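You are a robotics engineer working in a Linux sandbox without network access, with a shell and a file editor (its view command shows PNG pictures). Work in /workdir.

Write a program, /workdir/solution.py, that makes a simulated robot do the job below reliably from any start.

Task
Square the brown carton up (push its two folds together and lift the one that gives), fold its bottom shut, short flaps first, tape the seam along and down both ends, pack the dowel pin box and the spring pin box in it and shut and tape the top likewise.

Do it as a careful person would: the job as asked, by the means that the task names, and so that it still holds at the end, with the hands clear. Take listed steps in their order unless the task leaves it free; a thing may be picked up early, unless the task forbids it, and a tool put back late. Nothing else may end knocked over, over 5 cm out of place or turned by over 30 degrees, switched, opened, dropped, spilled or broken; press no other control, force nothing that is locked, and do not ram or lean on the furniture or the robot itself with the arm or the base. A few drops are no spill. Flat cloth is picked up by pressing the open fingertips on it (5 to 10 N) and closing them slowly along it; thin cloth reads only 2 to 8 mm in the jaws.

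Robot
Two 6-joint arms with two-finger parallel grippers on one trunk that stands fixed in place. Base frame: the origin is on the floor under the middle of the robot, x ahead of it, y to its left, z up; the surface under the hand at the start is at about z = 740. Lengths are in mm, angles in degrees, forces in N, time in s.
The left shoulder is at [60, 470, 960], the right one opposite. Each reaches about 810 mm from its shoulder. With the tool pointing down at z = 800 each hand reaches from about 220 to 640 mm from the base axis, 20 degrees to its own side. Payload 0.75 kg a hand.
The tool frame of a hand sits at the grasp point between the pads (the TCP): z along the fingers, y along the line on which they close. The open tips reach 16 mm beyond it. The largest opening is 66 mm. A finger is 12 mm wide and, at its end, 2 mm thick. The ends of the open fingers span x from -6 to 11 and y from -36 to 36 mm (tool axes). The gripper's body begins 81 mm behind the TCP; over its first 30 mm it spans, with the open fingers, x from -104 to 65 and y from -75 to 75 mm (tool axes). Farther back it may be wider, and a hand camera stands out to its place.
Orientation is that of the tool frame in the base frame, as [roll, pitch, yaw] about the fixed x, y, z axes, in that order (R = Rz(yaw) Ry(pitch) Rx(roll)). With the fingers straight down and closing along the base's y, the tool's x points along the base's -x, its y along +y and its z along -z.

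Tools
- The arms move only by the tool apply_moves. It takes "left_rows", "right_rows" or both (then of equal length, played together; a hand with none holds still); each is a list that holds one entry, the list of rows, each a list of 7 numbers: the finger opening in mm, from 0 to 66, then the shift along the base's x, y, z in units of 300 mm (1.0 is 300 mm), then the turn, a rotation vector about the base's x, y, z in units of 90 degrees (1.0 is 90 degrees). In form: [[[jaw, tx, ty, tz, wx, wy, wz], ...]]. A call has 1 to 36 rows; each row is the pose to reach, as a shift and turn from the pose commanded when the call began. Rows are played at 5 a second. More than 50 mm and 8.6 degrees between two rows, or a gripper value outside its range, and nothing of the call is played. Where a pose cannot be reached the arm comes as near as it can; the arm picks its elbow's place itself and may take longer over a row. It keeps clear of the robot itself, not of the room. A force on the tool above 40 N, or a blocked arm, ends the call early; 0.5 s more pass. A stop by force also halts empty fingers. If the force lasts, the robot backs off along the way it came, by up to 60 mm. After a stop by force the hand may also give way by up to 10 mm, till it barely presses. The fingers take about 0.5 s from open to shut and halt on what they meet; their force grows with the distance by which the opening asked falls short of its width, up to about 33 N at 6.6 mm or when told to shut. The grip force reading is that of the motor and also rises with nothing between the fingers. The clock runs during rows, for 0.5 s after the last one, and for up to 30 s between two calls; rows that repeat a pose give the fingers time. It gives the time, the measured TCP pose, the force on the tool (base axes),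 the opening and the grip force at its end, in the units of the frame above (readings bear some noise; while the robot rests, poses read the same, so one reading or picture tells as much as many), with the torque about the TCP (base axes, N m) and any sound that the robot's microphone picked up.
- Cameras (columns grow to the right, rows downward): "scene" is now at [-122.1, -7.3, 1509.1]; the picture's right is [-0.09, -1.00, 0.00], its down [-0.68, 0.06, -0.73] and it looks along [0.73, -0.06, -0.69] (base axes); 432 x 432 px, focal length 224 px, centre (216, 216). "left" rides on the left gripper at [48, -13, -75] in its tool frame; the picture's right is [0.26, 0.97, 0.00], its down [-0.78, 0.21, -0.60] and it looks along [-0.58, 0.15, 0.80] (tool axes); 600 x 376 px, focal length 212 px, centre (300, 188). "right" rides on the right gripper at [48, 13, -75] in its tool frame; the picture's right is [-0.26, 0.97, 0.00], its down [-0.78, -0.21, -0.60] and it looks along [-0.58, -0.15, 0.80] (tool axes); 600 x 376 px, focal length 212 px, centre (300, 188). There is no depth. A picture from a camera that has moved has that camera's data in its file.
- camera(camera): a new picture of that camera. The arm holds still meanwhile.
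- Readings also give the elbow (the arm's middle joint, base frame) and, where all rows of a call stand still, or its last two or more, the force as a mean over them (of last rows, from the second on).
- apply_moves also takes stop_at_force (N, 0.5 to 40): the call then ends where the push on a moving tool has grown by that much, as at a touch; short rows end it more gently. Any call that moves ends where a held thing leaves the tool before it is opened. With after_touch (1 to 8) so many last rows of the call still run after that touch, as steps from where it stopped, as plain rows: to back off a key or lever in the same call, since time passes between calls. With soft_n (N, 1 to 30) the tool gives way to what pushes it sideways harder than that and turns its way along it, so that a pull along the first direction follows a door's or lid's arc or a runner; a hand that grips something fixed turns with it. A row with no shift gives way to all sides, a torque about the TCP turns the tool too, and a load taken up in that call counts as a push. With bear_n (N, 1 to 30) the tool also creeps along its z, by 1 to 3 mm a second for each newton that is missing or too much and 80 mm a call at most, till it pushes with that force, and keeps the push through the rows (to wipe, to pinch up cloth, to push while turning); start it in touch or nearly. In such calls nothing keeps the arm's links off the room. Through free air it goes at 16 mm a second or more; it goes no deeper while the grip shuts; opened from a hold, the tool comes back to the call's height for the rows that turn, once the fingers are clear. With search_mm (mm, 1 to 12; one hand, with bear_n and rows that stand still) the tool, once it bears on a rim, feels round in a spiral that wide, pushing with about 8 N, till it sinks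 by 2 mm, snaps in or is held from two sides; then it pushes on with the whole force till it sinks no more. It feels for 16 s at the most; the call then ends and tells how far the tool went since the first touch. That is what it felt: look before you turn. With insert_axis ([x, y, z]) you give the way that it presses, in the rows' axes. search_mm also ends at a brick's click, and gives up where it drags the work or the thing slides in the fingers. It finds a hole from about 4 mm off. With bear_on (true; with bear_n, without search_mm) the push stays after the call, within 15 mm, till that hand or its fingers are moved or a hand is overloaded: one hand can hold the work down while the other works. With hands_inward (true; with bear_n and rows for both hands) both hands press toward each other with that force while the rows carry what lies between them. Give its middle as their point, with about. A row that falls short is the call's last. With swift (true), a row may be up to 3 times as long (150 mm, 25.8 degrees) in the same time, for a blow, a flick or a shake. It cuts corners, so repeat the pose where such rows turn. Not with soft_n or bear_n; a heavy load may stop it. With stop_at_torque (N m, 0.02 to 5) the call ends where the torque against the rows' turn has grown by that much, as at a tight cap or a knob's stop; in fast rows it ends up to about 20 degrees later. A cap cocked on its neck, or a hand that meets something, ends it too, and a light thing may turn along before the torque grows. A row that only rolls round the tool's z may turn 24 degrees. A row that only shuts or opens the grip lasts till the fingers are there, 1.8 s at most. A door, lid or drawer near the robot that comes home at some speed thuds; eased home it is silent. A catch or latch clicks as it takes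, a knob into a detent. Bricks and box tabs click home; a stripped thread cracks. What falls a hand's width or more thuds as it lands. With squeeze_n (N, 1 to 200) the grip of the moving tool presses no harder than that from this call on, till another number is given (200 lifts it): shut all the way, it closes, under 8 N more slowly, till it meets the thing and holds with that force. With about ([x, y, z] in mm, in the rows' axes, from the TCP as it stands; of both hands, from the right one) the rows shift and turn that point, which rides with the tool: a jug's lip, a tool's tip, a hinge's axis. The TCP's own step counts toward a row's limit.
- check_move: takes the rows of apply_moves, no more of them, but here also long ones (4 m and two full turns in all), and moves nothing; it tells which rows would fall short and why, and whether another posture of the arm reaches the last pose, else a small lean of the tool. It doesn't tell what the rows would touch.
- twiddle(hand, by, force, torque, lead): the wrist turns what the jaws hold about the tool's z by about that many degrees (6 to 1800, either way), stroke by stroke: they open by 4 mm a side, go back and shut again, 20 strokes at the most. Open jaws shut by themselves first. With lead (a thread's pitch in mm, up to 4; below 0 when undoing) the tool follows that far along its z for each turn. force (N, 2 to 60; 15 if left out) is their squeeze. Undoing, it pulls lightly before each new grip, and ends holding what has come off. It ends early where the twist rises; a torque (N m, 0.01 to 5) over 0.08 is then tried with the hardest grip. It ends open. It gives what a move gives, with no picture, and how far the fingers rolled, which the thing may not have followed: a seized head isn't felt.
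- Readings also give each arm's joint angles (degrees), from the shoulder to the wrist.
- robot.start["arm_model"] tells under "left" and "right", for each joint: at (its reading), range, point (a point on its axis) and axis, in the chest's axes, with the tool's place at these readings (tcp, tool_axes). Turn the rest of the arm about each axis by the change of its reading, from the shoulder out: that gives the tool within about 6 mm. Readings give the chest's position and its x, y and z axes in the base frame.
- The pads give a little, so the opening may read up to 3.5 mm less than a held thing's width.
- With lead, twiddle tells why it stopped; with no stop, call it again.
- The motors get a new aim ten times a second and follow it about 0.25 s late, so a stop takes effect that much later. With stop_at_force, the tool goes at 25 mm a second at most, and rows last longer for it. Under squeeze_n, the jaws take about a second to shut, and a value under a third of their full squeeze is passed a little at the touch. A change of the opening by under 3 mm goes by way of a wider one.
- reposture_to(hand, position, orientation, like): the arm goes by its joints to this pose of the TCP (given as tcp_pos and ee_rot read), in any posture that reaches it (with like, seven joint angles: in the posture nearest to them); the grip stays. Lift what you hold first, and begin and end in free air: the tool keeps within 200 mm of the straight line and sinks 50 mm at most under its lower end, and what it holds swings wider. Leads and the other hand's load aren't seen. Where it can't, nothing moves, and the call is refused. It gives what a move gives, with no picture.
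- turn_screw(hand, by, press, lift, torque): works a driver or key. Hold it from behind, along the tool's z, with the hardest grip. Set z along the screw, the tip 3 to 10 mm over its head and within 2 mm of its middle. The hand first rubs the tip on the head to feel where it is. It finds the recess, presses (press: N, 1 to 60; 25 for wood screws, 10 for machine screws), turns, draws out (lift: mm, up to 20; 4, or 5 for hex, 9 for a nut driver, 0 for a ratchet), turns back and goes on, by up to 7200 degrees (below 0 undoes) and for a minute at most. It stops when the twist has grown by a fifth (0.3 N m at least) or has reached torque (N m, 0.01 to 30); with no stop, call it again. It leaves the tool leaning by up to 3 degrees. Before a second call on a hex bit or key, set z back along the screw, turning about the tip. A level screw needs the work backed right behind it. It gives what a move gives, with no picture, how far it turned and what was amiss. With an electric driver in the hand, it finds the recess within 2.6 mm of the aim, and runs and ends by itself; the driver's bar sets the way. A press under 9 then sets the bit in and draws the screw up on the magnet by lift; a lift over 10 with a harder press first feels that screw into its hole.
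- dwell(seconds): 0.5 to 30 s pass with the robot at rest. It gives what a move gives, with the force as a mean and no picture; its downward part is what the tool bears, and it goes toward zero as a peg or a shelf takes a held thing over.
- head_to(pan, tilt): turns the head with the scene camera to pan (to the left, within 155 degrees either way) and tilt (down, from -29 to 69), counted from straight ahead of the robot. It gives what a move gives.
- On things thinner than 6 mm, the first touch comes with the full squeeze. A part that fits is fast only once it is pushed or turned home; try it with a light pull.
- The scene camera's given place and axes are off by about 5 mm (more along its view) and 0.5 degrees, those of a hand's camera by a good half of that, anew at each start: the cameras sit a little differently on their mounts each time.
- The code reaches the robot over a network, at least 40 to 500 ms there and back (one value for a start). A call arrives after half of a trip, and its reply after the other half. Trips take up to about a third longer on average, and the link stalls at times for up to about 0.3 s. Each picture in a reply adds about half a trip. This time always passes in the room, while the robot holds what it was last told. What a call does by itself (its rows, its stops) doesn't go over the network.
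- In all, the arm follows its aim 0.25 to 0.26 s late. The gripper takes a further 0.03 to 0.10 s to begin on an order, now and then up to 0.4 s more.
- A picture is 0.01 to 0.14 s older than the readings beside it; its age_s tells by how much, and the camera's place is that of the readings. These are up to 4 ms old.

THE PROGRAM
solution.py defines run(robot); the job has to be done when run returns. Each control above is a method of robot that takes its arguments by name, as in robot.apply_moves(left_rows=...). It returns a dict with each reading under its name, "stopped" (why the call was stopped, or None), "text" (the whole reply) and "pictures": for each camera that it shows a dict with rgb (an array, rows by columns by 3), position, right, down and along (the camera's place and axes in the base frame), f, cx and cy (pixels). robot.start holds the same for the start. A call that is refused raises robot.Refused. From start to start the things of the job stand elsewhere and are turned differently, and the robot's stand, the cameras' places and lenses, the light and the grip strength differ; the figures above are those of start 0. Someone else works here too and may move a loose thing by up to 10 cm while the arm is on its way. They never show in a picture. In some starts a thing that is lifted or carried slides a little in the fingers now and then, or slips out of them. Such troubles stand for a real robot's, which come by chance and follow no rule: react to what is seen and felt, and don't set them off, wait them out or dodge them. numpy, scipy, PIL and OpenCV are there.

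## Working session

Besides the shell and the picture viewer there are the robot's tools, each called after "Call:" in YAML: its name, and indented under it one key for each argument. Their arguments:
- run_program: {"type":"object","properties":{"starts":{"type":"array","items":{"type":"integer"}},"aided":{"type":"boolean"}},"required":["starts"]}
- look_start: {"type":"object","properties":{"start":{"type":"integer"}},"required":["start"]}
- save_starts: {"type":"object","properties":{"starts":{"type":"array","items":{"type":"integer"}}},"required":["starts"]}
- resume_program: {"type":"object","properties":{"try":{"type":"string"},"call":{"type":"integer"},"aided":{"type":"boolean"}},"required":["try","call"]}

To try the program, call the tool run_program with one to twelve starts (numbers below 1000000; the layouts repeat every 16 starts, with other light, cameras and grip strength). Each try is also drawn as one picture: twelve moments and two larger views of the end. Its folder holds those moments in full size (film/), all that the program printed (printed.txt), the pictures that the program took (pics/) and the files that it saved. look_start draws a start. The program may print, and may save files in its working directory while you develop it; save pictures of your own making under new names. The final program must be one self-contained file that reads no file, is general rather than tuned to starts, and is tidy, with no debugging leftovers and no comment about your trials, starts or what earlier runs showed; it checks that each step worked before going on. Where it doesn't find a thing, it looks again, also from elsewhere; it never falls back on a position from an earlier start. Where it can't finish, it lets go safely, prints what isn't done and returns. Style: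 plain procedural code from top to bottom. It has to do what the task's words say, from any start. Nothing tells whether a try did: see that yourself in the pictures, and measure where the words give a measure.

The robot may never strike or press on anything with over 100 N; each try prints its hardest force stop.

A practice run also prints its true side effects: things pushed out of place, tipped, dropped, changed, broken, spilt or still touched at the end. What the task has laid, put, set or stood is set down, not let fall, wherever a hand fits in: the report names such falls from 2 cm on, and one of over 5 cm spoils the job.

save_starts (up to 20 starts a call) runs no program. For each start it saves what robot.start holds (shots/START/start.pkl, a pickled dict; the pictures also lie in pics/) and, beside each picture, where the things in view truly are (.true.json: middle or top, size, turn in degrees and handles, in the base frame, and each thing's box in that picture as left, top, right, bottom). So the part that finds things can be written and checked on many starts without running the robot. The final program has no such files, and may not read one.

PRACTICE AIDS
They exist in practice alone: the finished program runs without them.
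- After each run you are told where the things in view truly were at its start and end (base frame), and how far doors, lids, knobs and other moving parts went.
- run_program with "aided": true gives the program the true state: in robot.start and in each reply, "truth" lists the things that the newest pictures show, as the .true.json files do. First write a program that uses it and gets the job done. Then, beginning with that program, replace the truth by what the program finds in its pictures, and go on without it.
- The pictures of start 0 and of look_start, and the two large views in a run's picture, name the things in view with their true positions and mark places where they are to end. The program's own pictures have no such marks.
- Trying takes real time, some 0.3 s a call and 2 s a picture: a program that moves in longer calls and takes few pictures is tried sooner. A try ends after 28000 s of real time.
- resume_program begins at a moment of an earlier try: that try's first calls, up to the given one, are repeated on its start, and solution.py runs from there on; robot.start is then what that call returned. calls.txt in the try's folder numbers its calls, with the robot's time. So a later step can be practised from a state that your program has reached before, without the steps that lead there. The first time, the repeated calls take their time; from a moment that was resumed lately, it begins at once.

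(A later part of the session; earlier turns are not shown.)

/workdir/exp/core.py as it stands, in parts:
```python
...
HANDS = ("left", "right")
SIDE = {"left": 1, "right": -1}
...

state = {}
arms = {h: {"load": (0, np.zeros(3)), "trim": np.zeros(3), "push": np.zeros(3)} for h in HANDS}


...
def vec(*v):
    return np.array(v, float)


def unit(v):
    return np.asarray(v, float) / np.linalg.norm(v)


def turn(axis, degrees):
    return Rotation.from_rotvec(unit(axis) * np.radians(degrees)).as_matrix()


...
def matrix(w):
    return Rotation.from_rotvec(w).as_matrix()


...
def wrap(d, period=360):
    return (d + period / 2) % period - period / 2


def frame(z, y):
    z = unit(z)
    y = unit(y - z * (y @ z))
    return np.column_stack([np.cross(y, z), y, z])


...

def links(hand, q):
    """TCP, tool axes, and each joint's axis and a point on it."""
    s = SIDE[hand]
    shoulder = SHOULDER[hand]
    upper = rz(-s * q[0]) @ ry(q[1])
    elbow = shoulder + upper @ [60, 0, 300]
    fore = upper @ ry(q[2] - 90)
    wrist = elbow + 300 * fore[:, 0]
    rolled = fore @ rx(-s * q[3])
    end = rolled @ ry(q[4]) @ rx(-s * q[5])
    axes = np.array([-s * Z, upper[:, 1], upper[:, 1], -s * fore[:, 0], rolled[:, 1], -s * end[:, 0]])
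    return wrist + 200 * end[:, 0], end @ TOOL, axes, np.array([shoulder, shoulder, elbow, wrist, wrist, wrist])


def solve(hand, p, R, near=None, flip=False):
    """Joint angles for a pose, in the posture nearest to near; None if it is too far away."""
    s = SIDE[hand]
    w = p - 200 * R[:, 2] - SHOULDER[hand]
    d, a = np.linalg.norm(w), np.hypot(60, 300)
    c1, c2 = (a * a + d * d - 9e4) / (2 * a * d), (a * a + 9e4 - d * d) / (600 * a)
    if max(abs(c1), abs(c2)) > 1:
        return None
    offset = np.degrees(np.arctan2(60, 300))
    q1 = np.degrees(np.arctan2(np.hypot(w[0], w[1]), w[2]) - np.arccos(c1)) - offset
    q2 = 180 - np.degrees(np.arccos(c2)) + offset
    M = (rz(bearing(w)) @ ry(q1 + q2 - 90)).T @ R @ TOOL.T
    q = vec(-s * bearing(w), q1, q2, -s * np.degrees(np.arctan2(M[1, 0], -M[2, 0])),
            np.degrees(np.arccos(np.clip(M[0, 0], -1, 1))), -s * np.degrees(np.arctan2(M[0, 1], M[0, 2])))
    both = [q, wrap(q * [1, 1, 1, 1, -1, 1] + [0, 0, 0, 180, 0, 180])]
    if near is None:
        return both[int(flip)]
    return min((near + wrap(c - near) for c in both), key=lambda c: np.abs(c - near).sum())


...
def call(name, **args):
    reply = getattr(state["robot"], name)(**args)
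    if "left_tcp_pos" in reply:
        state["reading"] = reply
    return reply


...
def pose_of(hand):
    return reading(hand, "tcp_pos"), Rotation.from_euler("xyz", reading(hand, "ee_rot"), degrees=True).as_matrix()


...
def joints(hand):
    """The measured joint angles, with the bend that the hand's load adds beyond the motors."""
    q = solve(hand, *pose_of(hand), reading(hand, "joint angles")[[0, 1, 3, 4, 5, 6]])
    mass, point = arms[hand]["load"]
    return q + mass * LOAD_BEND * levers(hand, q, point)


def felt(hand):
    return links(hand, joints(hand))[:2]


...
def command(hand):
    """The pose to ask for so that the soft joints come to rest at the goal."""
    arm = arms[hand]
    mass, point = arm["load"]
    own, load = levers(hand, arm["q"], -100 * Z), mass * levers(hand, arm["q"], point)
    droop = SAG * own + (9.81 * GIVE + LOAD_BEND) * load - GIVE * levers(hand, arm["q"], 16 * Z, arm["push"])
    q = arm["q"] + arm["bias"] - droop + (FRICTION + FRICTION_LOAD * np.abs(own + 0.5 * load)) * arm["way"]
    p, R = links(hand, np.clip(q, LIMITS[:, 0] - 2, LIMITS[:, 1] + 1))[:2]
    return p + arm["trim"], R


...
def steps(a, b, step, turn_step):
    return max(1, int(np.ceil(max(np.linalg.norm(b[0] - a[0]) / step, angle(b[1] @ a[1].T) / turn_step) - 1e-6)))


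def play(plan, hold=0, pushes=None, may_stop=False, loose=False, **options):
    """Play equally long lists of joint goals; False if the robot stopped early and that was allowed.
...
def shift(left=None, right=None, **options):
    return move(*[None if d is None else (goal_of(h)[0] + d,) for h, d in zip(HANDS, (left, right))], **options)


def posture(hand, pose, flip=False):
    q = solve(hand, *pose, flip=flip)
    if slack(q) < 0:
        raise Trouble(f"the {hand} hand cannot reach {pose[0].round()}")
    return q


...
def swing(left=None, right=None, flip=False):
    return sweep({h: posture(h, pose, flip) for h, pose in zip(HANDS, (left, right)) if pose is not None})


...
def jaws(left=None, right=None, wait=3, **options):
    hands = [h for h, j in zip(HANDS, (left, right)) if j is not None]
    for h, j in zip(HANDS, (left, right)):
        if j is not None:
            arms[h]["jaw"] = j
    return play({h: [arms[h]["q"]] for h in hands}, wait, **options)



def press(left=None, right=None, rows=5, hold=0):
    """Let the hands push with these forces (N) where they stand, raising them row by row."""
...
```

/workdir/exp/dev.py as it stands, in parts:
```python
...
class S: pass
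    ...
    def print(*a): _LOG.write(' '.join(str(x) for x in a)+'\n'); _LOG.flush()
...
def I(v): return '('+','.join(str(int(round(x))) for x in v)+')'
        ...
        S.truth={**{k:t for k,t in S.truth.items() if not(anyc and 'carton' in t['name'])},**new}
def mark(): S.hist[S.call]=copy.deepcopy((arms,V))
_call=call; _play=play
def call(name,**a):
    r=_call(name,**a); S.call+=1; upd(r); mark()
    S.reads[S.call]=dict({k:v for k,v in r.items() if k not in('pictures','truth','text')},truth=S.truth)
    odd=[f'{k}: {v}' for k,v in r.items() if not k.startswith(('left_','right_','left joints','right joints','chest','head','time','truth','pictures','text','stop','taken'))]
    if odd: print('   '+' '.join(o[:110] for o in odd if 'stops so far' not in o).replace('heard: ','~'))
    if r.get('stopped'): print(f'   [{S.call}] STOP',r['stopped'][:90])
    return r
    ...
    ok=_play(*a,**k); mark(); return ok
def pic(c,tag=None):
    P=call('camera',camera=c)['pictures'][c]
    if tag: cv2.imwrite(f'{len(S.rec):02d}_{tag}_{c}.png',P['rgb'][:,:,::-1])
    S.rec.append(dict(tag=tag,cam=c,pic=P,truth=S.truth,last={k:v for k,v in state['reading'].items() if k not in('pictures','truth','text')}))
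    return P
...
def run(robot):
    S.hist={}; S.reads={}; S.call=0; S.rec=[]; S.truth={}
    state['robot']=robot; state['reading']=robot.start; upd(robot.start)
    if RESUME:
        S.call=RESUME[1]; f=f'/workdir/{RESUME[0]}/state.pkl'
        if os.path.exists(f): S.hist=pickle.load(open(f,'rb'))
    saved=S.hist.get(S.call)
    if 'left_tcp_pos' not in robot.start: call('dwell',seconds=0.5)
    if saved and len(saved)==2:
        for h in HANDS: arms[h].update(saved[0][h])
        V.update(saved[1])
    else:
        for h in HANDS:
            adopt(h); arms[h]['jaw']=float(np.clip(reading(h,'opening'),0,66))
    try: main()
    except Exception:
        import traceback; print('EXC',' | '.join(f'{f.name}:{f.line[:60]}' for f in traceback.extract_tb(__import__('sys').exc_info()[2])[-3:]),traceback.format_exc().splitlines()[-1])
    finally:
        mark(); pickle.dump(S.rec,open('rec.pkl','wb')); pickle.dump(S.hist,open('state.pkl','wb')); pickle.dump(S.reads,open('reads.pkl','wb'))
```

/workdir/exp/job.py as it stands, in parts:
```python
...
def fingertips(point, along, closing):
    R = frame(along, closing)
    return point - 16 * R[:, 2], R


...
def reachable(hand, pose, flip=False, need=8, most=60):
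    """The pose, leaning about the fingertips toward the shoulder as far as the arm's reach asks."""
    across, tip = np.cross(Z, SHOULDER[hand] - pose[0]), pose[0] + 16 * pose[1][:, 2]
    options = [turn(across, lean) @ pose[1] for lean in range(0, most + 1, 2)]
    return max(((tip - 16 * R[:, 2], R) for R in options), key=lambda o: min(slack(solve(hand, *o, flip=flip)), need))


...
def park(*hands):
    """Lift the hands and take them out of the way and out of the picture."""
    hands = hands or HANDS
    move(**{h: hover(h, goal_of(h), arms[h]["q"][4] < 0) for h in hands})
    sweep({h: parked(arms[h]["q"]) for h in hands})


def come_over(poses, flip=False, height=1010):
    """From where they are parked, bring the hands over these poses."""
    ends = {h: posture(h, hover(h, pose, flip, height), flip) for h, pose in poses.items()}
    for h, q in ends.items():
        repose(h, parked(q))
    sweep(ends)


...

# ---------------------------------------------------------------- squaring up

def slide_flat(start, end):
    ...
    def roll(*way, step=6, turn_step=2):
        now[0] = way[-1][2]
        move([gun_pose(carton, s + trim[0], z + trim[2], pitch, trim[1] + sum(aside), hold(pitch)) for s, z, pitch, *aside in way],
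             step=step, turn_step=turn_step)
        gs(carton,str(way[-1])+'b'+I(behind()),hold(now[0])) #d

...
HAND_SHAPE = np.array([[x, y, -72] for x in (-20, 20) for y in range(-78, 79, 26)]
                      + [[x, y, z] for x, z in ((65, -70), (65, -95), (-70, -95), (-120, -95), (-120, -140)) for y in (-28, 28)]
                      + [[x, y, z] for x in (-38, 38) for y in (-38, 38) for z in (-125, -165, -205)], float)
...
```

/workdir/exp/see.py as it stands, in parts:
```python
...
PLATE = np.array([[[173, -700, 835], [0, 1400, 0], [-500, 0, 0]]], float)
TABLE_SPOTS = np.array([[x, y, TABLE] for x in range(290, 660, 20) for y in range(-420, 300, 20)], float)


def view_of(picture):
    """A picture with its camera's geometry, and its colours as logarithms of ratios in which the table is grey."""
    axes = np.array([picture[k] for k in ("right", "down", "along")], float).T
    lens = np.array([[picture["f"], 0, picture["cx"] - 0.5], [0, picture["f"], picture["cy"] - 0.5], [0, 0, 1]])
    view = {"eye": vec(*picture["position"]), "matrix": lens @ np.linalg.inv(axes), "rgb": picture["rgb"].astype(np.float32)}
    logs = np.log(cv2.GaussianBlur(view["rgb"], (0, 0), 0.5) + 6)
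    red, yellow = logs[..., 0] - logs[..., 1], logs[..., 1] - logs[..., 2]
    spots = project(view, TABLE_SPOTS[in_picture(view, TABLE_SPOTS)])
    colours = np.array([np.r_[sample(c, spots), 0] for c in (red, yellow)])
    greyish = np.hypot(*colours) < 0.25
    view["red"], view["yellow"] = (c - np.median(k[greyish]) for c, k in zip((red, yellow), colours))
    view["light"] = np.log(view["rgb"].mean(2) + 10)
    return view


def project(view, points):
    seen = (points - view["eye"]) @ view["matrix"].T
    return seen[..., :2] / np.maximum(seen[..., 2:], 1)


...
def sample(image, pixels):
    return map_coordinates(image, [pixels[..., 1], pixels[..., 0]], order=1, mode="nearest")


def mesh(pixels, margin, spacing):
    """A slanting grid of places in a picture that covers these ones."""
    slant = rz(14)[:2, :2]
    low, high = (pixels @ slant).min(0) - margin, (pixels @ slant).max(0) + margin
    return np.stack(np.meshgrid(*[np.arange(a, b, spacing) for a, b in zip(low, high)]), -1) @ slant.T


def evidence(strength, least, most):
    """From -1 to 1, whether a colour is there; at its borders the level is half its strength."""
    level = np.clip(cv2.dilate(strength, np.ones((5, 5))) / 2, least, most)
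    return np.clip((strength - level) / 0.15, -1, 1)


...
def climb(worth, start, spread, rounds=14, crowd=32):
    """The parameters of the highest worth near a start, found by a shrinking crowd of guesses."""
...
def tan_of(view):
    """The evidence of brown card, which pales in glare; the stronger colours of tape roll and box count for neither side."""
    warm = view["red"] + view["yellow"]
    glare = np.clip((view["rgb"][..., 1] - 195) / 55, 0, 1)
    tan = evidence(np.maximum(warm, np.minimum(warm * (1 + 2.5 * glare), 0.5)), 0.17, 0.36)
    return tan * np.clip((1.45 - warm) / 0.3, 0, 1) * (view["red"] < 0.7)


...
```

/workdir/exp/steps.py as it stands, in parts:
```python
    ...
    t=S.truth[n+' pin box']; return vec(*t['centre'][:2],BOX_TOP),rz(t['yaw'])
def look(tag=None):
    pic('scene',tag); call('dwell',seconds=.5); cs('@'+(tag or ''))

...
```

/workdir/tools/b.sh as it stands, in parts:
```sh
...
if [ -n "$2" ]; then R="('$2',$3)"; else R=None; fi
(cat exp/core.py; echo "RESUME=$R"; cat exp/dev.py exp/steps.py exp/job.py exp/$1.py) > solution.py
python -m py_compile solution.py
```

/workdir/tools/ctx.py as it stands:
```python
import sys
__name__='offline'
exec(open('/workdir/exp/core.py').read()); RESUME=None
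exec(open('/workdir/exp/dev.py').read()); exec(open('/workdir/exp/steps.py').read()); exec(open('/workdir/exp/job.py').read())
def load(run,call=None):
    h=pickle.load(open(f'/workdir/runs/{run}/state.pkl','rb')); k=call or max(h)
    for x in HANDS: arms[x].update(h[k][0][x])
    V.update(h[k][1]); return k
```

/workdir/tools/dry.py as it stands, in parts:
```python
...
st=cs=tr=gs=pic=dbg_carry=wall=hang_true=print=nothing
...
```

View /workdir/view/a.png

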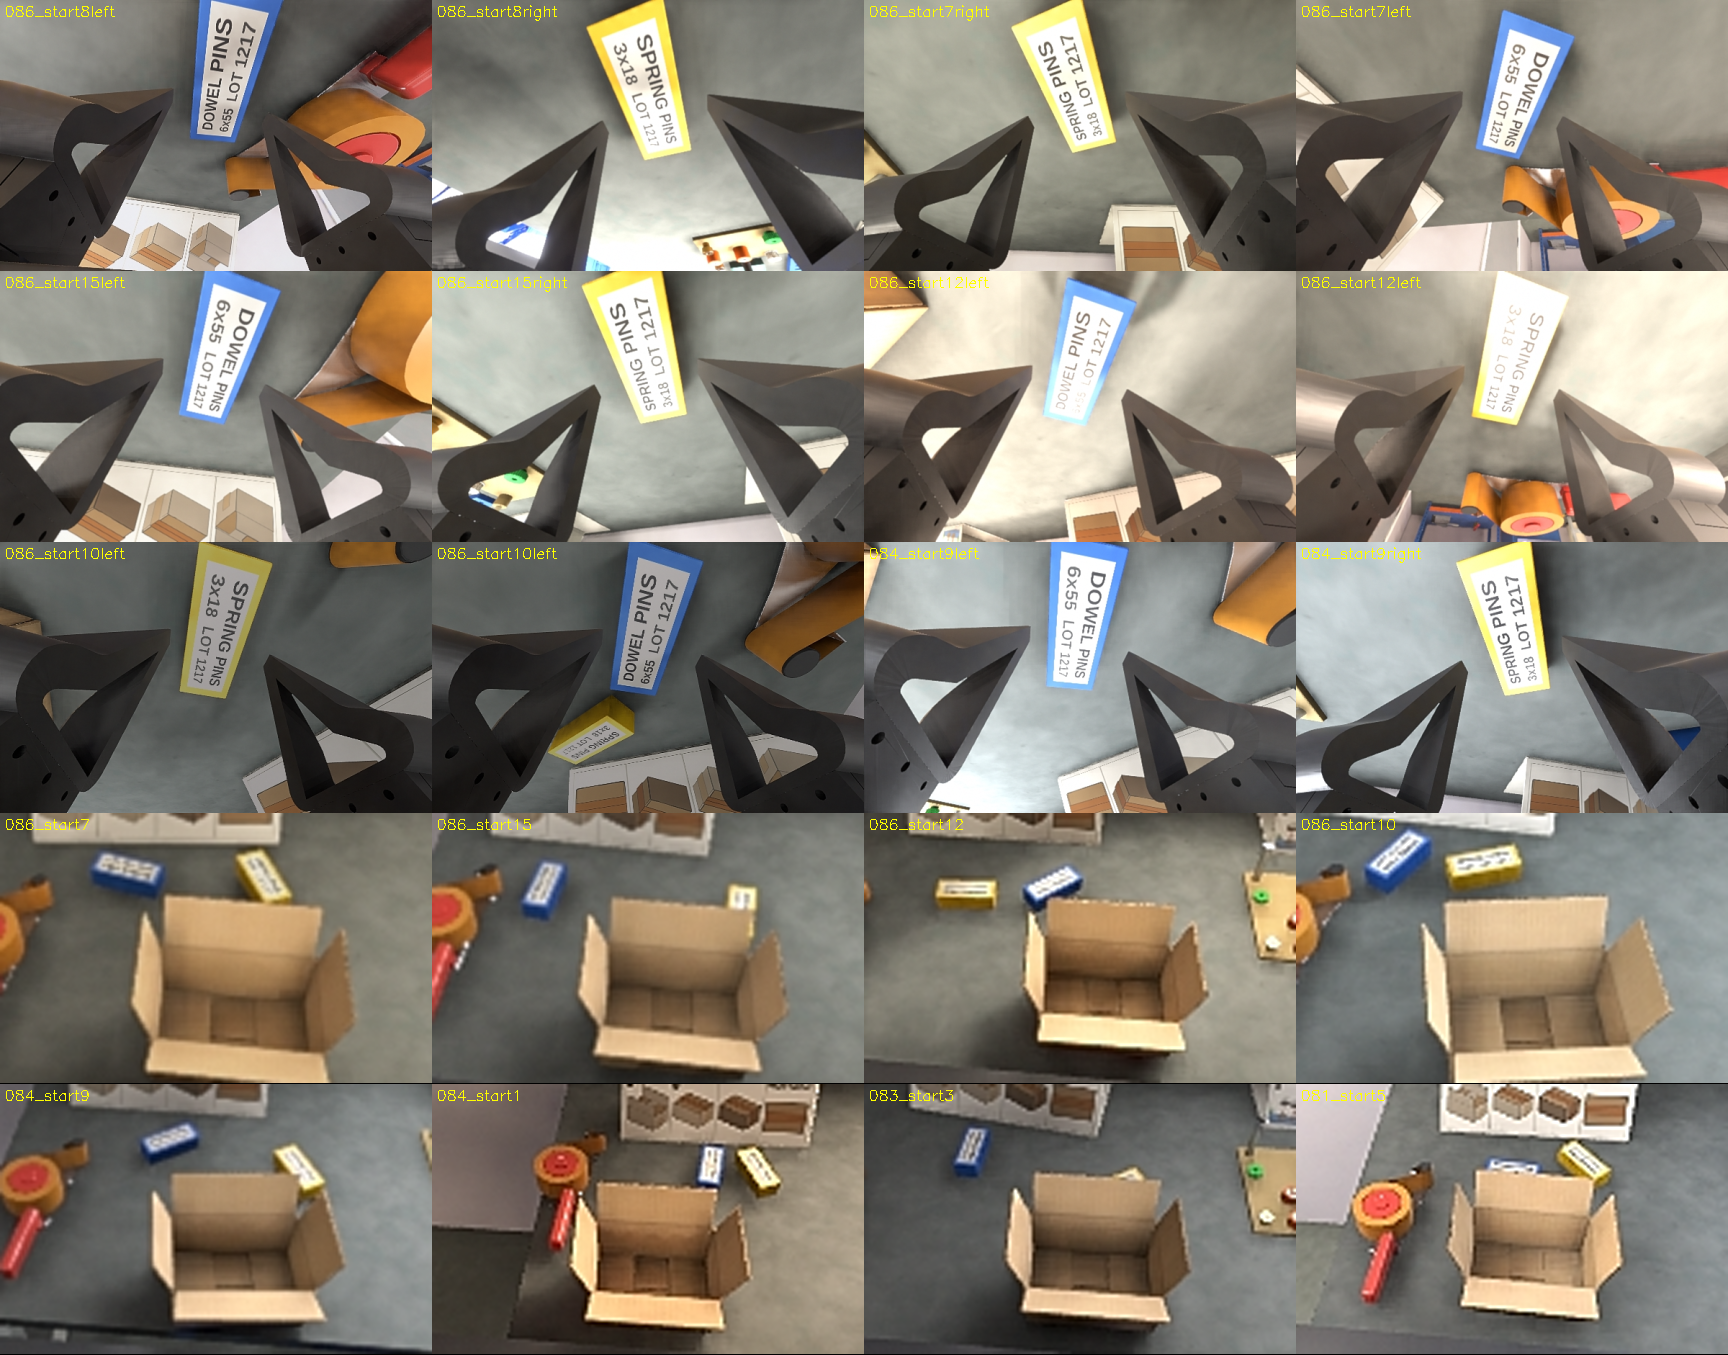

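```bash
cd /workdir && cat exp/c2.py; echo ----; cat tools/v6.py; echo ----; cat tools/v9.py; echo ---; cat tools/v8.py | head -50
```

```text
def main():
    call('head_to',pan=5,tilt=52); park(); look('start'); f=true_flat(); T0=dict(S.truth)
    C=f[0]+np.array([[x,y,0] for x in(-120,120) for y in(-170,170)])@f[1].T; rs=np.random.default_rng(1); jaws(66,66,wait=0)
    for h in HANDS:
        P=[]; c,A=cam_axes(h)
        while len(P)<9:
            R=turn(heading(rs.uniform(0,360)),rs.uniform(0,65))@frame(-Z,heading(rs.uniform(0,360))); p=vec(rs.uniform(250,520),SIDE[h]*rs.uniform(-100,380),rs.uniform(930,1050))
            l=(C-p-R@c)@(R@A); flip=len(P)>=7
            if l[:,2].min()<50 or (np.abs(l[:,:2]/l[:,2:])>[1.3,.8]).any() or room(h,[(p,R)],flip)<(4 if flip else 10): continue
            P.append(solve(h,p,R,flip=flip))
        for q in sorted(P[:7],key=lambda q:q[5])+P[7:]:
            try: repose(h,q); call('dwell',seconds=.5); pic(h,'hand'); S.rec[-1]['truth']=T0; print(h,I(q))
            except Trouble as e: print(e)
        park(h)
----
exec(open('/workdir/tools/vlib.py').read())
def moved(v,tcp,w):
    R=matrix(np.radians(w[3:])); return dict(v,eye=tcp+w[:3]+R@(v['eye']-tcp),matrix=v['matrix']@R.T)
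def outline(v,F):
    P=[];T=[]
    for o,a,b in F:
        for s,e in((o,a),(o,b),(o+a,b),(o+b,a)):
            n=int(np.linalg.norm(e)/6); P+=[s+e*(i+.5)/n for i in range(n)]; T+=[unit(e)]*n
    P=np.array(P);T=np.array(T); p=project(v,P); t=project(v,P+T)-p; N=t[:,::-1]*[1,-1]/np.hypot(*t.T)[:,None]
    a,b=(facet_seen(v,rays_of(v,p+s*.4*N).T.astype(np.float32),F)>0 for s in(1,-1)); k=a!=b
    return P[k],(N*np.where(b,1,-1)[:,None])[k]
def hidden(h,e,v):
    p,R=pose_of(h); px=np.stack(np.meshgrid(np.arange(600.),np.arange(376.)),-1); m=0
    for s in(1,-1): m=np.maximum(m,cover(v,px,p+np.array([[2+x*(9+.32*d),s*(30+y*(7+.5*d)),18-d] for x in(-1,1) for y in(0,1) for d in(0,55)])@R.T))
    m[300:]=1; return m
def match(v,F,ch,mask,rng,lum=None):
    P,N=outline(v,F); p=project(v,P); s=np.arange(-rng,rng+.01,.25); Q=p[:,None]+s[:,None]*N[:,None]
    g=sample(ch,Q-1.5*N[:,None])-sample(ch,Q+1.5*N[:,None]); g=g*(sample(mask,Q)<.5)
    if lum is not None: g=np.maximum(g,0)*(np.abs(sample(lum,Q-.5*N[:,None])-sample(lum,Q+.5*N[:,None]))+.02)*8
    j=g.argmax(1); k=(g.max(1)>.12)&(p>3).all(1)&(p<[596,372]).all(1)&(sample(mask,p)<.5)
    return P[k],N[k],(p+s[j][:,None]*N)[k]
out=[];ims=[]
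for e in D:
    if e['tag']!='hand': continue
    h=e['cam']; state['reading']=e['last']; v=view_of(e['pic']); tcp,R=pose_of(h); S.truth=e['truth']; e['cart']=cart()
    g=np.r_[np.nan_to_num(true_guess([x for x in D if x['run']==e['run']][0])[0])[:3],2,0,0,0,0]
    F=carton_shape(g,1,0); L=np.log(cv2.GaussianBlur(v['rgb'],(0,0),.7)+6); ch=np.clip(L[...,0]-L[...,2],-.1,.6); mask=hidden(h,e,v); w=np.zeros(6)
    for rng in(26,16,10,6,4,3,2):
        P,N,q=match(moved(v,tcp,w),F,ch,mask,rng,L[...,1] if rng<5 else None)
        r=least_squares(lambda w:np.r_[((project(moved(v,tcp,w),P)-q)*N).sum(1),w[:3]/(40 if rng<8 else 4),w[3:]/8],w,loss='soft_l1',f_scale=rng/6); w=r.x
    qq=solve(h,tcp,R,reading(h,'joint angles')[[0,1,3,4,5,6]]); res=np.median(np.abs(r.fun))
    out.append(dict(run=e['run'],h=h,q=qq,tcp=tcp,R=R,w=w,P=P,N=N,px=q,v={k:v[k] for k in('eye','matrix')},res=res))
    if e['run'].endswith(sys.argv[1]): print(h[0],I(qq),I(w[:3]),w[3:],len(P),round(res,2))
pickle.dump(out,open('/tmp/v6.pkl','wb'))
----
exec(open('/workdir/tools/ctx.py').read())
eye=vec(-128,10,1500); c=stance(335,-40,90,-1); u=stance(335,-30,90,1); tp=taping_place(-1)
def J(h,q,pt):
    p,R,ax,P=links(h,q); return np.radians(np.cross(ax,p+R@pt-P)).T
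def work(h):
    W=[(short_flap_pose(h,c,40,45,25),0),(short_flap_pose(h,u,46,128,8),0),(long_flap_pose(h,c,46,0,22),0),(long_flap_pose(h,u,60,-62,38),0),(clamp(h,c,Y,62,-25*Z,0),0),(clamp(h,tp,Y,62,-25*Z,0),0),
       (box_grip(h,vec(335,-30,790),-X),0),(box_grip(h,vec(540,SIDE[h]*150,774),-X),0),(clamp(h,c,np.cross(X,unit(vec(0,1,-1))),38,0*Z,0),1)]
    if h=='right': W+=[(bar_pose(tp,16,0),0)]
    return [solve(h,*w,flip=f) for w,f in W if solve(h,*w,flip=f) is not None]
def cand(h):
    for lean_in,back,roll,flip in product((20,35,50,65,80),(-40,-20,0,20,40),(0,1),(0,)):
        d=turn(Y,back)@turn(X,-SIDE[h]*lean_in)@-Z; los=unit(vec(300,-100,840)-eye)
        if d@los>.7: continue
        cl=unit(np.cross(d,los))*(1-2*roll)
        P=fingertips(vec(300,-100+SIDE[h]*65,850),d,cl)
        if room(h,[P],flip)>10: yield (lean_in,back,roll,flip),solve(h,*P,flip=flip)
def rows(h,q):
    out=[]
    for s in(1,-1):
        A=frame(links(h,q)[0]-eye,Y)[:,:2].T; r=np.zeros((2,14)); k=HANDS.index(h)*6; r[:,k:k+6]=A@J(h,q,vec(0,33*s,16)); r[:,12:]=np.eye(2); out.append(r/1.8)
    return np.vstack(out)
H0=np.diag(1/np.r_[np.tile([1.3,.7,.7,3.2,1.8,4],2),7,7]**2)
for k,h in enumerate(HANDS):
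    r=np.zeros((3,14)); r[:,6*k:6*k+6]=J(h,solve(h,vec(350,SIDE[h]*150,900),frame(-Z,Y)),0*Z)/4.5; H0+=r.T@r
WJ=[]
for k,h in enumerate(HANDS):
    for q in work(h):
        r=np.zeros((3,14)); r[:,6*k:6*k+6]=J(h,q,16*Z); r[:,12:]=frame(links(h,q)[0]-eye,Y)[:,:2]; WJ.append(r)
def err(H): C=np.linalg.inv(H); return np.sqrt([np.diag(r@C@r.T) for r in WJ])
C={h:dict(cand(h)) for h in HANDS}; keys=[k for k in C['left'] if k in C['right']]; print(keys)
H=H0; print(np.sqrt((err(H)**2).mean(0)))
for n in range(4):
    add=lambda k:H+sum(rows(h,C[h][k]).T@rows(h,C[h][k]) for h in HANDS)
    k=min(keys,key=lambda k:(err(add(k))**2).sum()); H=add(k); print(k,I(C['left'][k]),I(C['right'][k]),np.sqrt((err(H)**2).mean(0)),err(H).max(0),np.sqrt(np.diag(np.linalg.inv(H))))
---
exec(open('/workdir/tools/vlib.py').read())
DQ={('10','left'):[.3,1,-.4,-2.5,1.9,-.1],('10','right'):[-1.2,.6,-.5,1.6,1.8,-7.7],('214','left'):[1.3,.7,-.5,-1.2,-1.3,.4],('214','right'):[1.7,1.1,-.9,-3.7,.4,.3],('8','left'):[1.1,1.5,-1,-5.5,.8,-3.2],('8','right'):[-.9,.5,.1,1.7,-.2,.6]}
for (s,h),dq in DQ.items():
    E=[e for e in D if e['run']=='088_start'+s]; v=view_of(E[0]['pic']); g=true_guess(E[0])[0]; A=frame(vec(*g[:2],750)-v['eye'],Y); o=''
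    for e in E[1:]:
        state['reading']=e['last']; P,R=pose_of(h); q=solve(h,P,R,reading(h,'joint angles')[[0,1,3,4,5,6]]); p2,R2=links(h,q+dq)[:2]
        o+=f" {I(A.T@(p2+16*R2[:,2]-P-16*R[:,2])):12}"
    print(s,h[0],o,I(q))
```

```bash
cd /workdir && cat tools/v5.py; echo ----; cat tools/v7b.py; echo ---; cat exp/c1.py; echo; cat tools/v4.py; cat tools/v7.py
```

```text
exec(open('/workdir/tools/vlib.py').read()); BASE=.15
for run in sorted({e['run'] for e in D if e['tag']=='cal'}):
    E=[e for e in D if e['run']==run]; bg=view_of(E[0]['pic']); bg['tan']=tan_evidence(bg); g,ly,se=true_guess(E[0]); g=np.nan_to_num(g)
    W=carton_worth(bg,g,1,0,8,.9,1,2); p=climb(lambda p:W(np.r_[p,2,0,0,0,0]),g[:3],[6,6,2])
    A=frame(vec(*g[:2],750)-bg['eye'],Y)[:,:2]; cam=A.T@vec(*(p-g[:3])[:2],0); print(run,'cam',I(cam))
    for h in HANDS:
        s=''
        for e in E[1:]:
            state['reading']=e['last']; P,R=pose_of(h); tip=P+16*R[:,2]; q,m=find_fingertips(view_of(e['pic']),bg,tip,R)
            s+=f" {I(A.T@(q-tip)-cam):9}{m:.2f}"
        print('   ',h[0],s)
----
exec(open('/workdir/tools/vlib.py').read())
O=[o for o in pickle.load(open('/tmp/v6.pkl','rb')) if o['res']<.5 and len(o['P'])>70 and not o['run'].endswith('12')]
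G=sorted({(o['run'],o['h']) for o in O})
for o in O: o['own']=levers(o['h'],o['q'],-100*Z); o['g']=G.index((o['run'],o['h'])); o['P']=o['P'][::3]; o['N']=o['N'][::3]; o['px']=o['px'][::3]
def res(o,x,K):
    p,R=links(o['h'],o['q']+x[:6]+K*o['own'])[:2]; Rm=matrix(np.radians(x[9:12]))
    eye=p+R@(o['R'].T@(o['v']['eye']-o['tcp'])+x[6:9]); return ((project(dict(eye=eye,matrix=o['v']['matrix']@(R@Rm@o['R'].T).T),o['P'])-o['px'])*o['N']).sum(1)
for use in(0,1):
    def f(z):
        X_=z[7:].reshape(-1,12); return np.concatenate([res(o,X_[o['g']],z[:6]*use)+z[6] for o in O]+[(X_[:,6:9]/1.5).ravel(),(X_[:,9:]/.15).ravel(),(X_[:,:6]/[1,.5,.5,2,1.5,3]).ravel(),z[:6]/20])
    r=least_squares(f,np.zeros(7+12*len(G)),loss='soft_l1'); print('cost',round(r.cost),'K',r.x[:7]); 
    for g,x in zip(G,r.x[7:].reshape(-1,12)): print(g,x)
print(np.array([o['own'] for o in O]).mean(0)*100,np.array([o['own'] for o in O]).std(0)*100)
---
def main():
    call('head_to',pan=5,tilt=52); park(); look('start')
    f=true_flat()[0]; y0=float(np.clip(f[1],-40,40)); jaws(0,0,wait=0)
    def P(h,x,z,lean,gap,upright=False):
        d=vec(0,-SIDE[h]*sin(lean),-cos(lean)); c=np.cross(X,d) if upright else SIDE[h]*X
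        opts=[fingertips(vec(x,y0+SIDE[h]*gap,z),d,s*c) for s in(1,-1)]
        return max(opts,key=lambda o:room(h,[o])) if not upright else opts[0]
    for k,a in enumerate(((330,900,60,40),(330,850,40,55),(270,880,20,95),(390,880,45,50),(330,860,45,70,True))):
        try:
            ps={h:P(h,*a) for h in HANDS}
            if k in(0,4):
                if k: park()
                come_over(ps)
            move(**ps); pic('scene','cal'); st(str(a))
        except Trouble as e: print(a,e)
    park()

exec(open('/workdir/tools/vlib.py').read())
ims=[];L=[]
for run in('088_start1','088_start8','088_start202','088_start214'):
  for e in D:
    if e['run']==run and e['tag']=='cal':
        v=view_of(e['pic']); state['reading']=e['last']; T={h:pose_of(h) for h in HANDS}
        tips=np.array([p+16*R[:,2] for p,R in T.values()]); c=project(v,tips.mean(0)).astype(int); x0,y0=c[0]-45,c[1]-30; s=4
        im=cv2.resize(e['pic']['rgb'][y0:y0+50,x0:x0+90,::-1],None,fx=s,fy=s,interpolation=cv2.INTER_CUBIC)
        for p,R in T.values():
            for d in(0,25,50):
                for sx,sy in product((-1,1),repeat=2):
                    q=(project(v,p+R@vec(sx*(5+.306*d),sy*(2+.445*d),16-d))-[x0,y0]+.5)*s; cv2.circle(im,q.astype(int),1,(0,255,0),-1)
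        ims.append(im); L.append(run[4:])
sheet(ims,5,L)
exec(open('/workdir/tools/vlib.py').read())
O=pickle.load(open('/tmp/v6.pkl','rb'))
def model(o,x):
    p,R=links(o['h'],o['q']+x[:6])[:2]; Rm=matrix(np.radians(x[9:12])); c=cam_axes(o['h'])[0]
    eye=p+R@(o['R'].T@(o['v']['eye']-o['tcp'])+x[6:9]); return dict(eye=eye,matrix=o['v']['matrix']@(R@Rm@o['R'].T).T),p,R
for run in sorted({o['run'] for o in O}):
  for h in HANDS:
    E=[o for o in O if o['run']==run and o['h']==h and o['res']<.5 and len(o['P'])>70]
    f=lambda x:np.concatenate([((project(model(o,x)[0],o['P'])-o['px'])*o['N']).sum(1) for o in E]+[x[6:9]/1,x[9:]/.1])
    r=least_squares(f,np.zeros(12),loss='soft_l1'); x=r.x; q=solve(h,vec(350,SIDE[h]*150,900),frame(-Z,Y))
    print(run,h[0],len(E),'dq',x[:6],'mount',x[6:],'res',np.array([np.median(np.abs(((project(model(o,x)[0],o['P'])-o['px'])*o['N']).sum(1))) for o in E]),'tcp',I(links(h,q+x[:6])[0]-links(h,q)[0]))
```

```bash
cd /workdir && cp exp/core.py exp/core_old.py && cp exp/job.py exp/job_A.py && python - <<'EOF'
s=open('exp/core.py').read()
s=s.replace('''state = {}
arms = {h: {"load": (0, np.zeros(3)), "trim": np.zeros(3), "push": np.zeros(3)} for h in HANDS}
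''','''state = {"picture shift": np.zeros(2)}
arms = {h: {"load": (0, np.zeros(3)), "zero": np.zeros(6)} for h in HANDS}
''')
s=s.replace('''def links(hand, q):
    """TCP, tool axes, and each joint's axis and a point on it."""
    s = SIDE[hand]
''','''def links(hand, q, as_read=False):
    """TCP, tool axes, and each joint's axis and a point on it: where they truly are, or where the robot reads them."""
    s = SIDE[hand]
    q = q if as_read else q + arms[hand]["zero"]
''')
s=s.replace('''def solve(hand, p, R, near=None, flip=False):''','''def solve(hand, p, R, near=None, flip=False, as_read=False):''')
s=s.replace('''    both = [q, wrap(q * [1, 1, 1, 1, -1, 1] + [0, 0, 0, 180, 0, 180])]
''','''    both = wrap(np.array([q, q * [1, 1, 1, 1, -1, 1] + [0, 0, 0, 180, 0, 180]]) - (0 if as_read else arms[hand]["zero"]))
''')
s=s.replace('''[[0, 1, 3, 4, 5, 6]])
''','''[[0, 1, 3, 4, 5, 6]], as_read=True)
''')
s=s.replace('''LIMITS[:, 1] + 1))[:2]''','''LIMITS[:, 1] + 1), as_read=True)[:2]''')
s=s.replace("    return play({h: [arms[h][\"q\"]] for h in hands}, wait, **options)\n\n\n\n","    return play({h: [arms[h][\"q\"]] for h in hands}, wait, **options)\n\n\n")
s=s.replace("PLACEHOLDER","")
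open('exp/core.py','w').write(s)

s=open('exp/see.py').read()
a=s.index('def view_of('); b=s.index('    logs = np.log')
s=s[:a]+'''def view_of(picture, camera="scene"):
    """A picture with its camera's geometry, and its colours as logarithms of ratios in which the table is grey."""
    eye, axes = vec(*picture["position"]), np.array([picture[k] for k in ("right", "down", "along")], float).T
    centre = vec(picture["cx"], picture["cy"]) - 0.5
    if camera == "scene":
        centre += state["picture shift"]
    else:
        (p, R), (p_read, R_read) = felt(camera), pose_of(camera)
        eye, axes = p + R @ R_read.T @ (eye - p_read), R @ R_read.T @ axes
    lens = np.array([[picture["f"], 0, centre[0]], [0, picture["f"], centre[1]], [0, 0, 1]])
    view = {"eye": eye, "matrix": lens @ np.linalg.inv(axes), "f": picture["f"], "rgb": picture["rgb"].astype(np.float32)}
'''+s[b:]
s=s.replace('''def project(view, points):''','''def look(camera="scene"):
    return view_of(call("camera", camera=camera)["pictures"][camera], camera)


def project(view, points):''')
s=s.replace('order=1, mode="nearest")','order=1)')
s=s.replace('''def evidence(''','''def cover(view, pixels, points, softness=1):
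    """How much of each place in the picture lies within the convex outline of these points."""
    hull = cv2.convexHull(project(view, points).astype(np.float32))[:, 0]
    edges = np.roll(hull, -1, 0) - hull
    normals = edges[:, ::-1] * [1, -1] / (np.hypot(*edges.T)[:, None] + 1e-6)
    return np.clip(0.5 - (pixels @ normals.T - (hull * normals).sum(1)).max(-1) / softness, 0, 1)


def placed(pose, points):
    return pose[0] + points @ pose[1].T


def evidence(''')
s+='''

# ---------------------------------------------------------------- finding the fingers

def finger_shapes(opening, slim=1):
    return [np.array([[x * (5 + 0.3 * d) * slim, side * (opening / 2 + y * (2 + 0.44 * d) * slim), 16 - d]
                      for x, y, d in product((-1, 1), (0, 1), (0, 62))]) for side in (1, -1)]


def find_fingertips(view, empty, pose):
    """Where in the picture the open fingertips hide the flat carton, and how well they match (1 at best)."""
    across = frame(pose[0] - view["eye"], Y)[:, :2]
    scale = view["f"] / np.linalg.norm(pose[0] - view["eye"])
    grid = mesh(project(view, pose[0][None]), 110 * scale, 0.8).reshape(-1, 2)
    (red, tint), (red_before, tint_before) = ([sample(c, grid) for c in (v["rgb"][..., 0], v["rgb"][..., 0] - v["rgb"][..., 2])]
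                                              for v in (view, empty))
    kept = np.minimum(red / (red_before + 1), tint / np.maximum(tint_before, 10) + 0.3)
    card = sample(tan_of(empty), grid) > 0.3

    def moved(guess):
        return pose[0] + across @ guess[:2], matrix(np.radians(guess[2:])) @ pose[1]

    def outline(guess):
        return np.maximum(*[cover(view, pixels, placed(moved(guess), shape)) for shape in finger_shapes(66)])

    guess = np.zeros(5)
    for radius, spread in ((55, 14), (40, 5), (34, 2)):
        tips = project(view, placed(moved(guess), FINGERTIPS))
        near = card & (np.linalg.norm(grid[:, None] - tips, axis=2).min(1) < radius * scale)
        if near.sum() < 50:
            return tips, 0
        pixels, hidden = grid[near], np.clip((0.55 * np.percentile(kept[near], 75) + 0.07 - kept[near]) / 0.3, -1, 1)
        guess = climb(lambda g: outline(g) @ hidden - ((g[2:] / 4) ** 2).sum(), guess, (spread, spread, 2, 2, 2), 10)
    return project(view, placed(moved(guess), FINGERTIPS)), 2 * outline(guess) @ (hidden > 0) / (outline(guess) + (hidden > 0)).sum()
'''
s=s.replace('''TABLE_SPOTS =''','''FINGERTIPS = np.array([[0, 34, 16], [0, -34, 16]], float)
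TABLE_SPOTS =''')
open('exp/see.py','w').write(s)

s=open('exp/job.py').read()
s=s.replace('''# ---------------------------------------------------------------- squaring up
''','''# ---------------------------------------------------------------- matching the arms and the scene camera

ZERO_MEAN, ZERO_SPREAD = vec(0, 0.5, -0.3, 0, 0.5, 0), vec(1.3, 0.7, 0.7, 3.2, 1.8, 4)


def showing_pose(hand, eye, flat, lean_in, back, roll):
    """Open fingertips on the line from the scene camera to the flat carton, the hand's bulky side turned away."""
    sight = flat[0] + 75 * SIDE[hand] * Y - eye
    along = turn(Y, back) @ turn(X, -SIDE[hand] * lean_in) @ -Z
    closing = turn(along, SIDE[hand] * roll) @ np.cross(sight, along)
    return reachable(hand, fingertips(eye + sight * (880 - eye[2]) / sight[2], along, closing))


def calibrate(flat):
    """Show each hand to the scene camera in several postures, and work out the joints' zeros and the picture's shift."""
    empty, sightings = look(), []
    jaws(66, 66, wait=0)
    for hand in HANDS:
        poses = [showing_pose(hand, empty["eye"], flat, *how) for how in SHOWINGS]
        come_over({hand: poses[0]})
        for pose in poses:
            swing(**{hand: pose})
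            call("dwell", seconds=0.5)
            tips, match = find_fingertips(look(), empty, felt(hand))
            print('   cal',hand,round(match,2),(tips-project(empty,placed(felt(hand),FINGERTIPS))).ravel()) #d
            if match > 0.7:
                sightings.append((hand, joints(hand), tips))
        park(hand)
    return fit_zeros(empty, sightings)


def fit_zeros(view, sightings):
    """Arms like these are set up so that an upright tool is read about right; each joint by itself may be far off."""
    upright = {h: posture(h, (vec(350, 150 * SIDE[h], 900), frame(-Z, Y))) for h in HANDS}

    def errors(unknowns):
        zeros, picture_shift = dict(zip(HANDS, unknowns[:12].reshape(2, 6))), unknowns[12:]
        parts = [picture_shift / 1.8]
        for h in HANDS:
            parts += [(zeros[h] - ZERO_MEAN) / ZERO_SPREAD, (links(h, upright[h] + zeros[h])[0] - links(h, upright[h])[0] + 4 * Z) / 4.5]
        for h, q, tips in sightings:
            off = (project(view, placed(links(h, q + zeros[h]), FINGERTIPS)) + picture_shift - tips).ravel() / 0.5
            parts.append(off / (1 + off ** 2 / 6) ** 0.25)
        return np.concatenate(parts)

    fit = least_squares(errors, np.zeros(14))
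    for h, zero in zip(HANDS, fit.x[:12].reshape(2, 6)):
        arms[h]["zero"] = arms[h]["zero"] + zero
    state["picture shift"] = state["picture shift"] + fit.x[12:]
    print('   zeros',fit.x[:6],fit.x[6:12],fit.x[12:],round(fit.cost,1)) #d


# ---------------------------------------------------------------- squaring up
''')
s=s.replace('''ZERO_MEAN, ZERO''','''SHOWINGS = (20, 20, 45), (65, -40, -45), (50, 0, 45), (70, 40, -45)
ZERO_MEAN, ZERO''')
open('exp/job.py','w').write(s)

s=open('exp/dev.py').read()
s=s.replace("def mark(): S.hist[S.call]=copy.deepcopy((arms,V))","def mark(): S.hist[S.call]=copy.deepcopy((arms,V,{k:v for k,v in state.items() if k not in('robot','reading')}))")
s=s.replace("    if saved and len(saved)==2:","    if saved and len(saved)>=2:\n        if len(saved)>2: state.update(saved[2])")
s=s.replace("    if r.get('stopped'): print","""    if name=='camera':
        c=a['camera']; P=r['pictures'][c]; tag=getattr(S,'tag',None) or __import__('sys')._getframe(2).f_code.co_name; S.tag=None
        S.rec.append(dict(tag=tag,cam=c,pic=P,call=S.call,truth=S.truth,zero={h:arms[h]['zero'] for h in HANDS},load=arms['left']['load'],shift=state['picture shift'],last={k:v for k,v in state['reading'].items() if k not in('pictures','truth','text')}))
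    if r.get('stopped'): print""")
a=s.index('def pic('); b=s.index('def st(')
s=s[:a]+"def pic(c,tag=None):\n    S.tag=tag; return look(c)\n"+s[b:]
open('exp/dev.py','w').write(s)
s=open('exp/steps.py').read()
s=s.replace("def look(tag=None):","def look0(tag=None):")
open('exp/steps.py','w').write(s)
s=open('tools/b.sh').read()
s=s.replace("exp/job.py exp/$1.py","exp/job.py exp/see.py exp/$1.py")
open('tools/b.sh','w').write(s)
s=open('tools/ctx.py').read()
s=s.replace("exec(open('/workdir/exp/job.py').read())","exec(open('/workdir/exp/job.py').read()); exec(open('/workdir/exp/see.py').read())")
open('tools/ctx.py','w').write(s)
EOF
cat tools/dry.py; cat > /tmp/t.py <<'EOF'
exec(open('/workdir/tools/ctx.py').read())
eye=vec(-128,10,1500)
for f in (vec(345,-120,750),vec(300,-191,750)):
  for h in HANDS:
    for how in SHOWINGS:
      o=''
      for roll in(45,-45):
        P=showing_pose(h,eye,(f,),*how[:2],roll); q=solve(h,*P); los=unit(P[0]-eye); pts=placed(P,HAND_SHAPE)
        o+=f" {I(q) if q is not None else None:30} x.los {P[1][:,0]@los:.2f} low {I(pts[pts[:,2].argmin()])}"
      print(h[0],how[:2],round(np.degrees(np.arccos(P[1][:,2]@los))),o)
EOF
python /tmp/t.py
```

```text
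# dry run: reach of a step without the simulator
exec(open('/workdir/tools/ctx.py').read())
import builtins
LOW={}
def _upd():
    r={}
    for h in HANDS:
        q=arms[h]['q']; m,pt=arms[h]['load']; p,R=links(h,q-m*LOAD_BEND*levers(h,q,pt))[:2]
        r.update({h+'_tcp_pos':p,h+'_ee_rot':Rotation.from_matrix(R).as_euler('xyz',degrees=True),h+'_joint angles':np.insert(q,2,0),h+'_opening':arms[h]['jaw'],h+'_force':np.zeros(3),h+'_grip_force':0})
    state['reading']=r
def play(plan,hold=0,pushes=None,**o):
    for h,Q in plan.items():
        last=arms[h]['q']
        for q in Q:
            l=LOW.setdefault(h,[99,99,0,0]); s=np.minimum(q-LIMITS[:,0],LIMITS[:,1]-q)
            if s.min()<l[0]: l[0]=s.min(); l[3]=int(s.argmin())
            l[1]=min(l[1],q[2]); l[2]=max(l[2],np.abs(q-last).max()); last=q
        arms[h]['q']=Q[-1]
    _upd(); return True
def call(name,**a):
    _upd(); return dict(state['reading'],stopped=None,text='')
def nothing(*a,**k): return ''
st=cs=tr=gs=pic=dbg_carry=wall=hang_true=print=nothing
def see_hold(): return GUN_HOLD
def touch_down(*hands): return {h:TABLE for h in hands}
def dry(f,*a,**k):
    LOW.clear()
    for h in HANDS: arms[h].update(q=vec(20,0,88,0,90,0),jaw=66,load=(0,np.zeros(3)),bias=np.zeros(6),way=np.zeros(6))
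    _upd()
    try: f(*a,**k)
    except Trouble as e:
        import traceback; return 'X'+str(e)[4]+str([t.lineno for t in traceback.extract_tb(e.__traceback__)][1:-1])
    return ' '.join(f'{h[0]}{l[0]:.0f}q{l[3]}/{l[1]:.0f}'+(f'!{l[2]:.0f}' if l[2]>16 else '') for h,l in LOW.items())
out=builtins.print
l (20, 20) 54  (58,36,72,30,67,16)            x.los -0.58 low (342,45,920) (58,36,72,30,67,106)           x.los -0.58 low (374,81,920)
l (65, -40) 63  (65,26,123,168,40,-72)         x.los -0.63 low (236,71,832) (65,26,123,168,40,18)          x.los -0.63 low (226,105,799)
l (50, 0) 55  (59,22,109,82,23,-8)           x.los -0.58 low (278,83,876) (59,22,109,82,23,82)           x.los -0.58 low (283,128,858)
l (70, 40) 82  (50,33,110,112,56,-43)         x.los -0.70 low (290,67,825) (50,33,110,112,56,47)          x.los -0.70 low (296,100,790)
r (20, 20) 62  (41,11,114,33,60,10)           x.los -0.63 low (322,-254,921) (41,11,114,33,60,100)          x.los -0.63 low (344,-298,923)
r (65, -40) 79  (38,11,156,142,61,-72)         x.los -0.70 low (238,-266,833) (38,11,156,142,61,18)          x.los -0.70 low (228,-300,800)
r (50, 0) 70  (36,2,141,87,39,-27)           x.los -0.67 low (267,-279,875) (36,2,141,87,39,63)            x.los -0.67 low (267,-324,857)
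r (70, 40) 98  (23,22,138,94,72,-51)          x.los -0.70 low (283,-264,825) (23,22,138,94,72,39)           x.los -0.70 low (285,-297,791)
l (20, 20) 50  (64,44,59,28,69,21)            x.los -0.54 low (309,-19,920) (64,44,59,28,69,111)           x.los -0.54 low (344,15,920)
l (65, -40) 58  (74,30,113,-179,34,-76)        x.los -0.60 low (194,11,832) (74,30,113,-179,34,14)         x.los -0.60 low (182,44,799)
l (50, 0) 49  (67,27,99,73,18,7)             x.los -0.54 low (240,24,876) (67,27,99,73,18,97)            x.los -0.54 low (245,69,858)
l (70, 40) 77  (59,36,104,119,49,-41)         x.los -0.69 low (252,9,825) (59,36,104,119,49,49)          x.los -0.69 low (258,42,790)
r (20, 20) 63  (37,0,129,33,59,11)            x.los -0.63 low (278,-317,923) (37,0,129,33,59,101)           x.los -0.63 low (295,-362,925)
r (65, -40) 97  (25,35,167,131,101,-99)        x.los -0.64 low (207,-310,806) (25,35,167,131,101,-9)         x.los -0.76 low (202,-335,765)
r (50, 0) 74  (28,-8,154,84,43,-27)          x.los -0.68 low (224,-337,875) (28,-8,154,84,43,63)           x.los -0.68 low (221,-382,857)
r (70, 40) 101  (13,18,149,86,75,-54)          x.los -0.69 low (240,-324,826) (13,18,149,86,75,36)           x.los -0.69 low (240,-358,791)
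```

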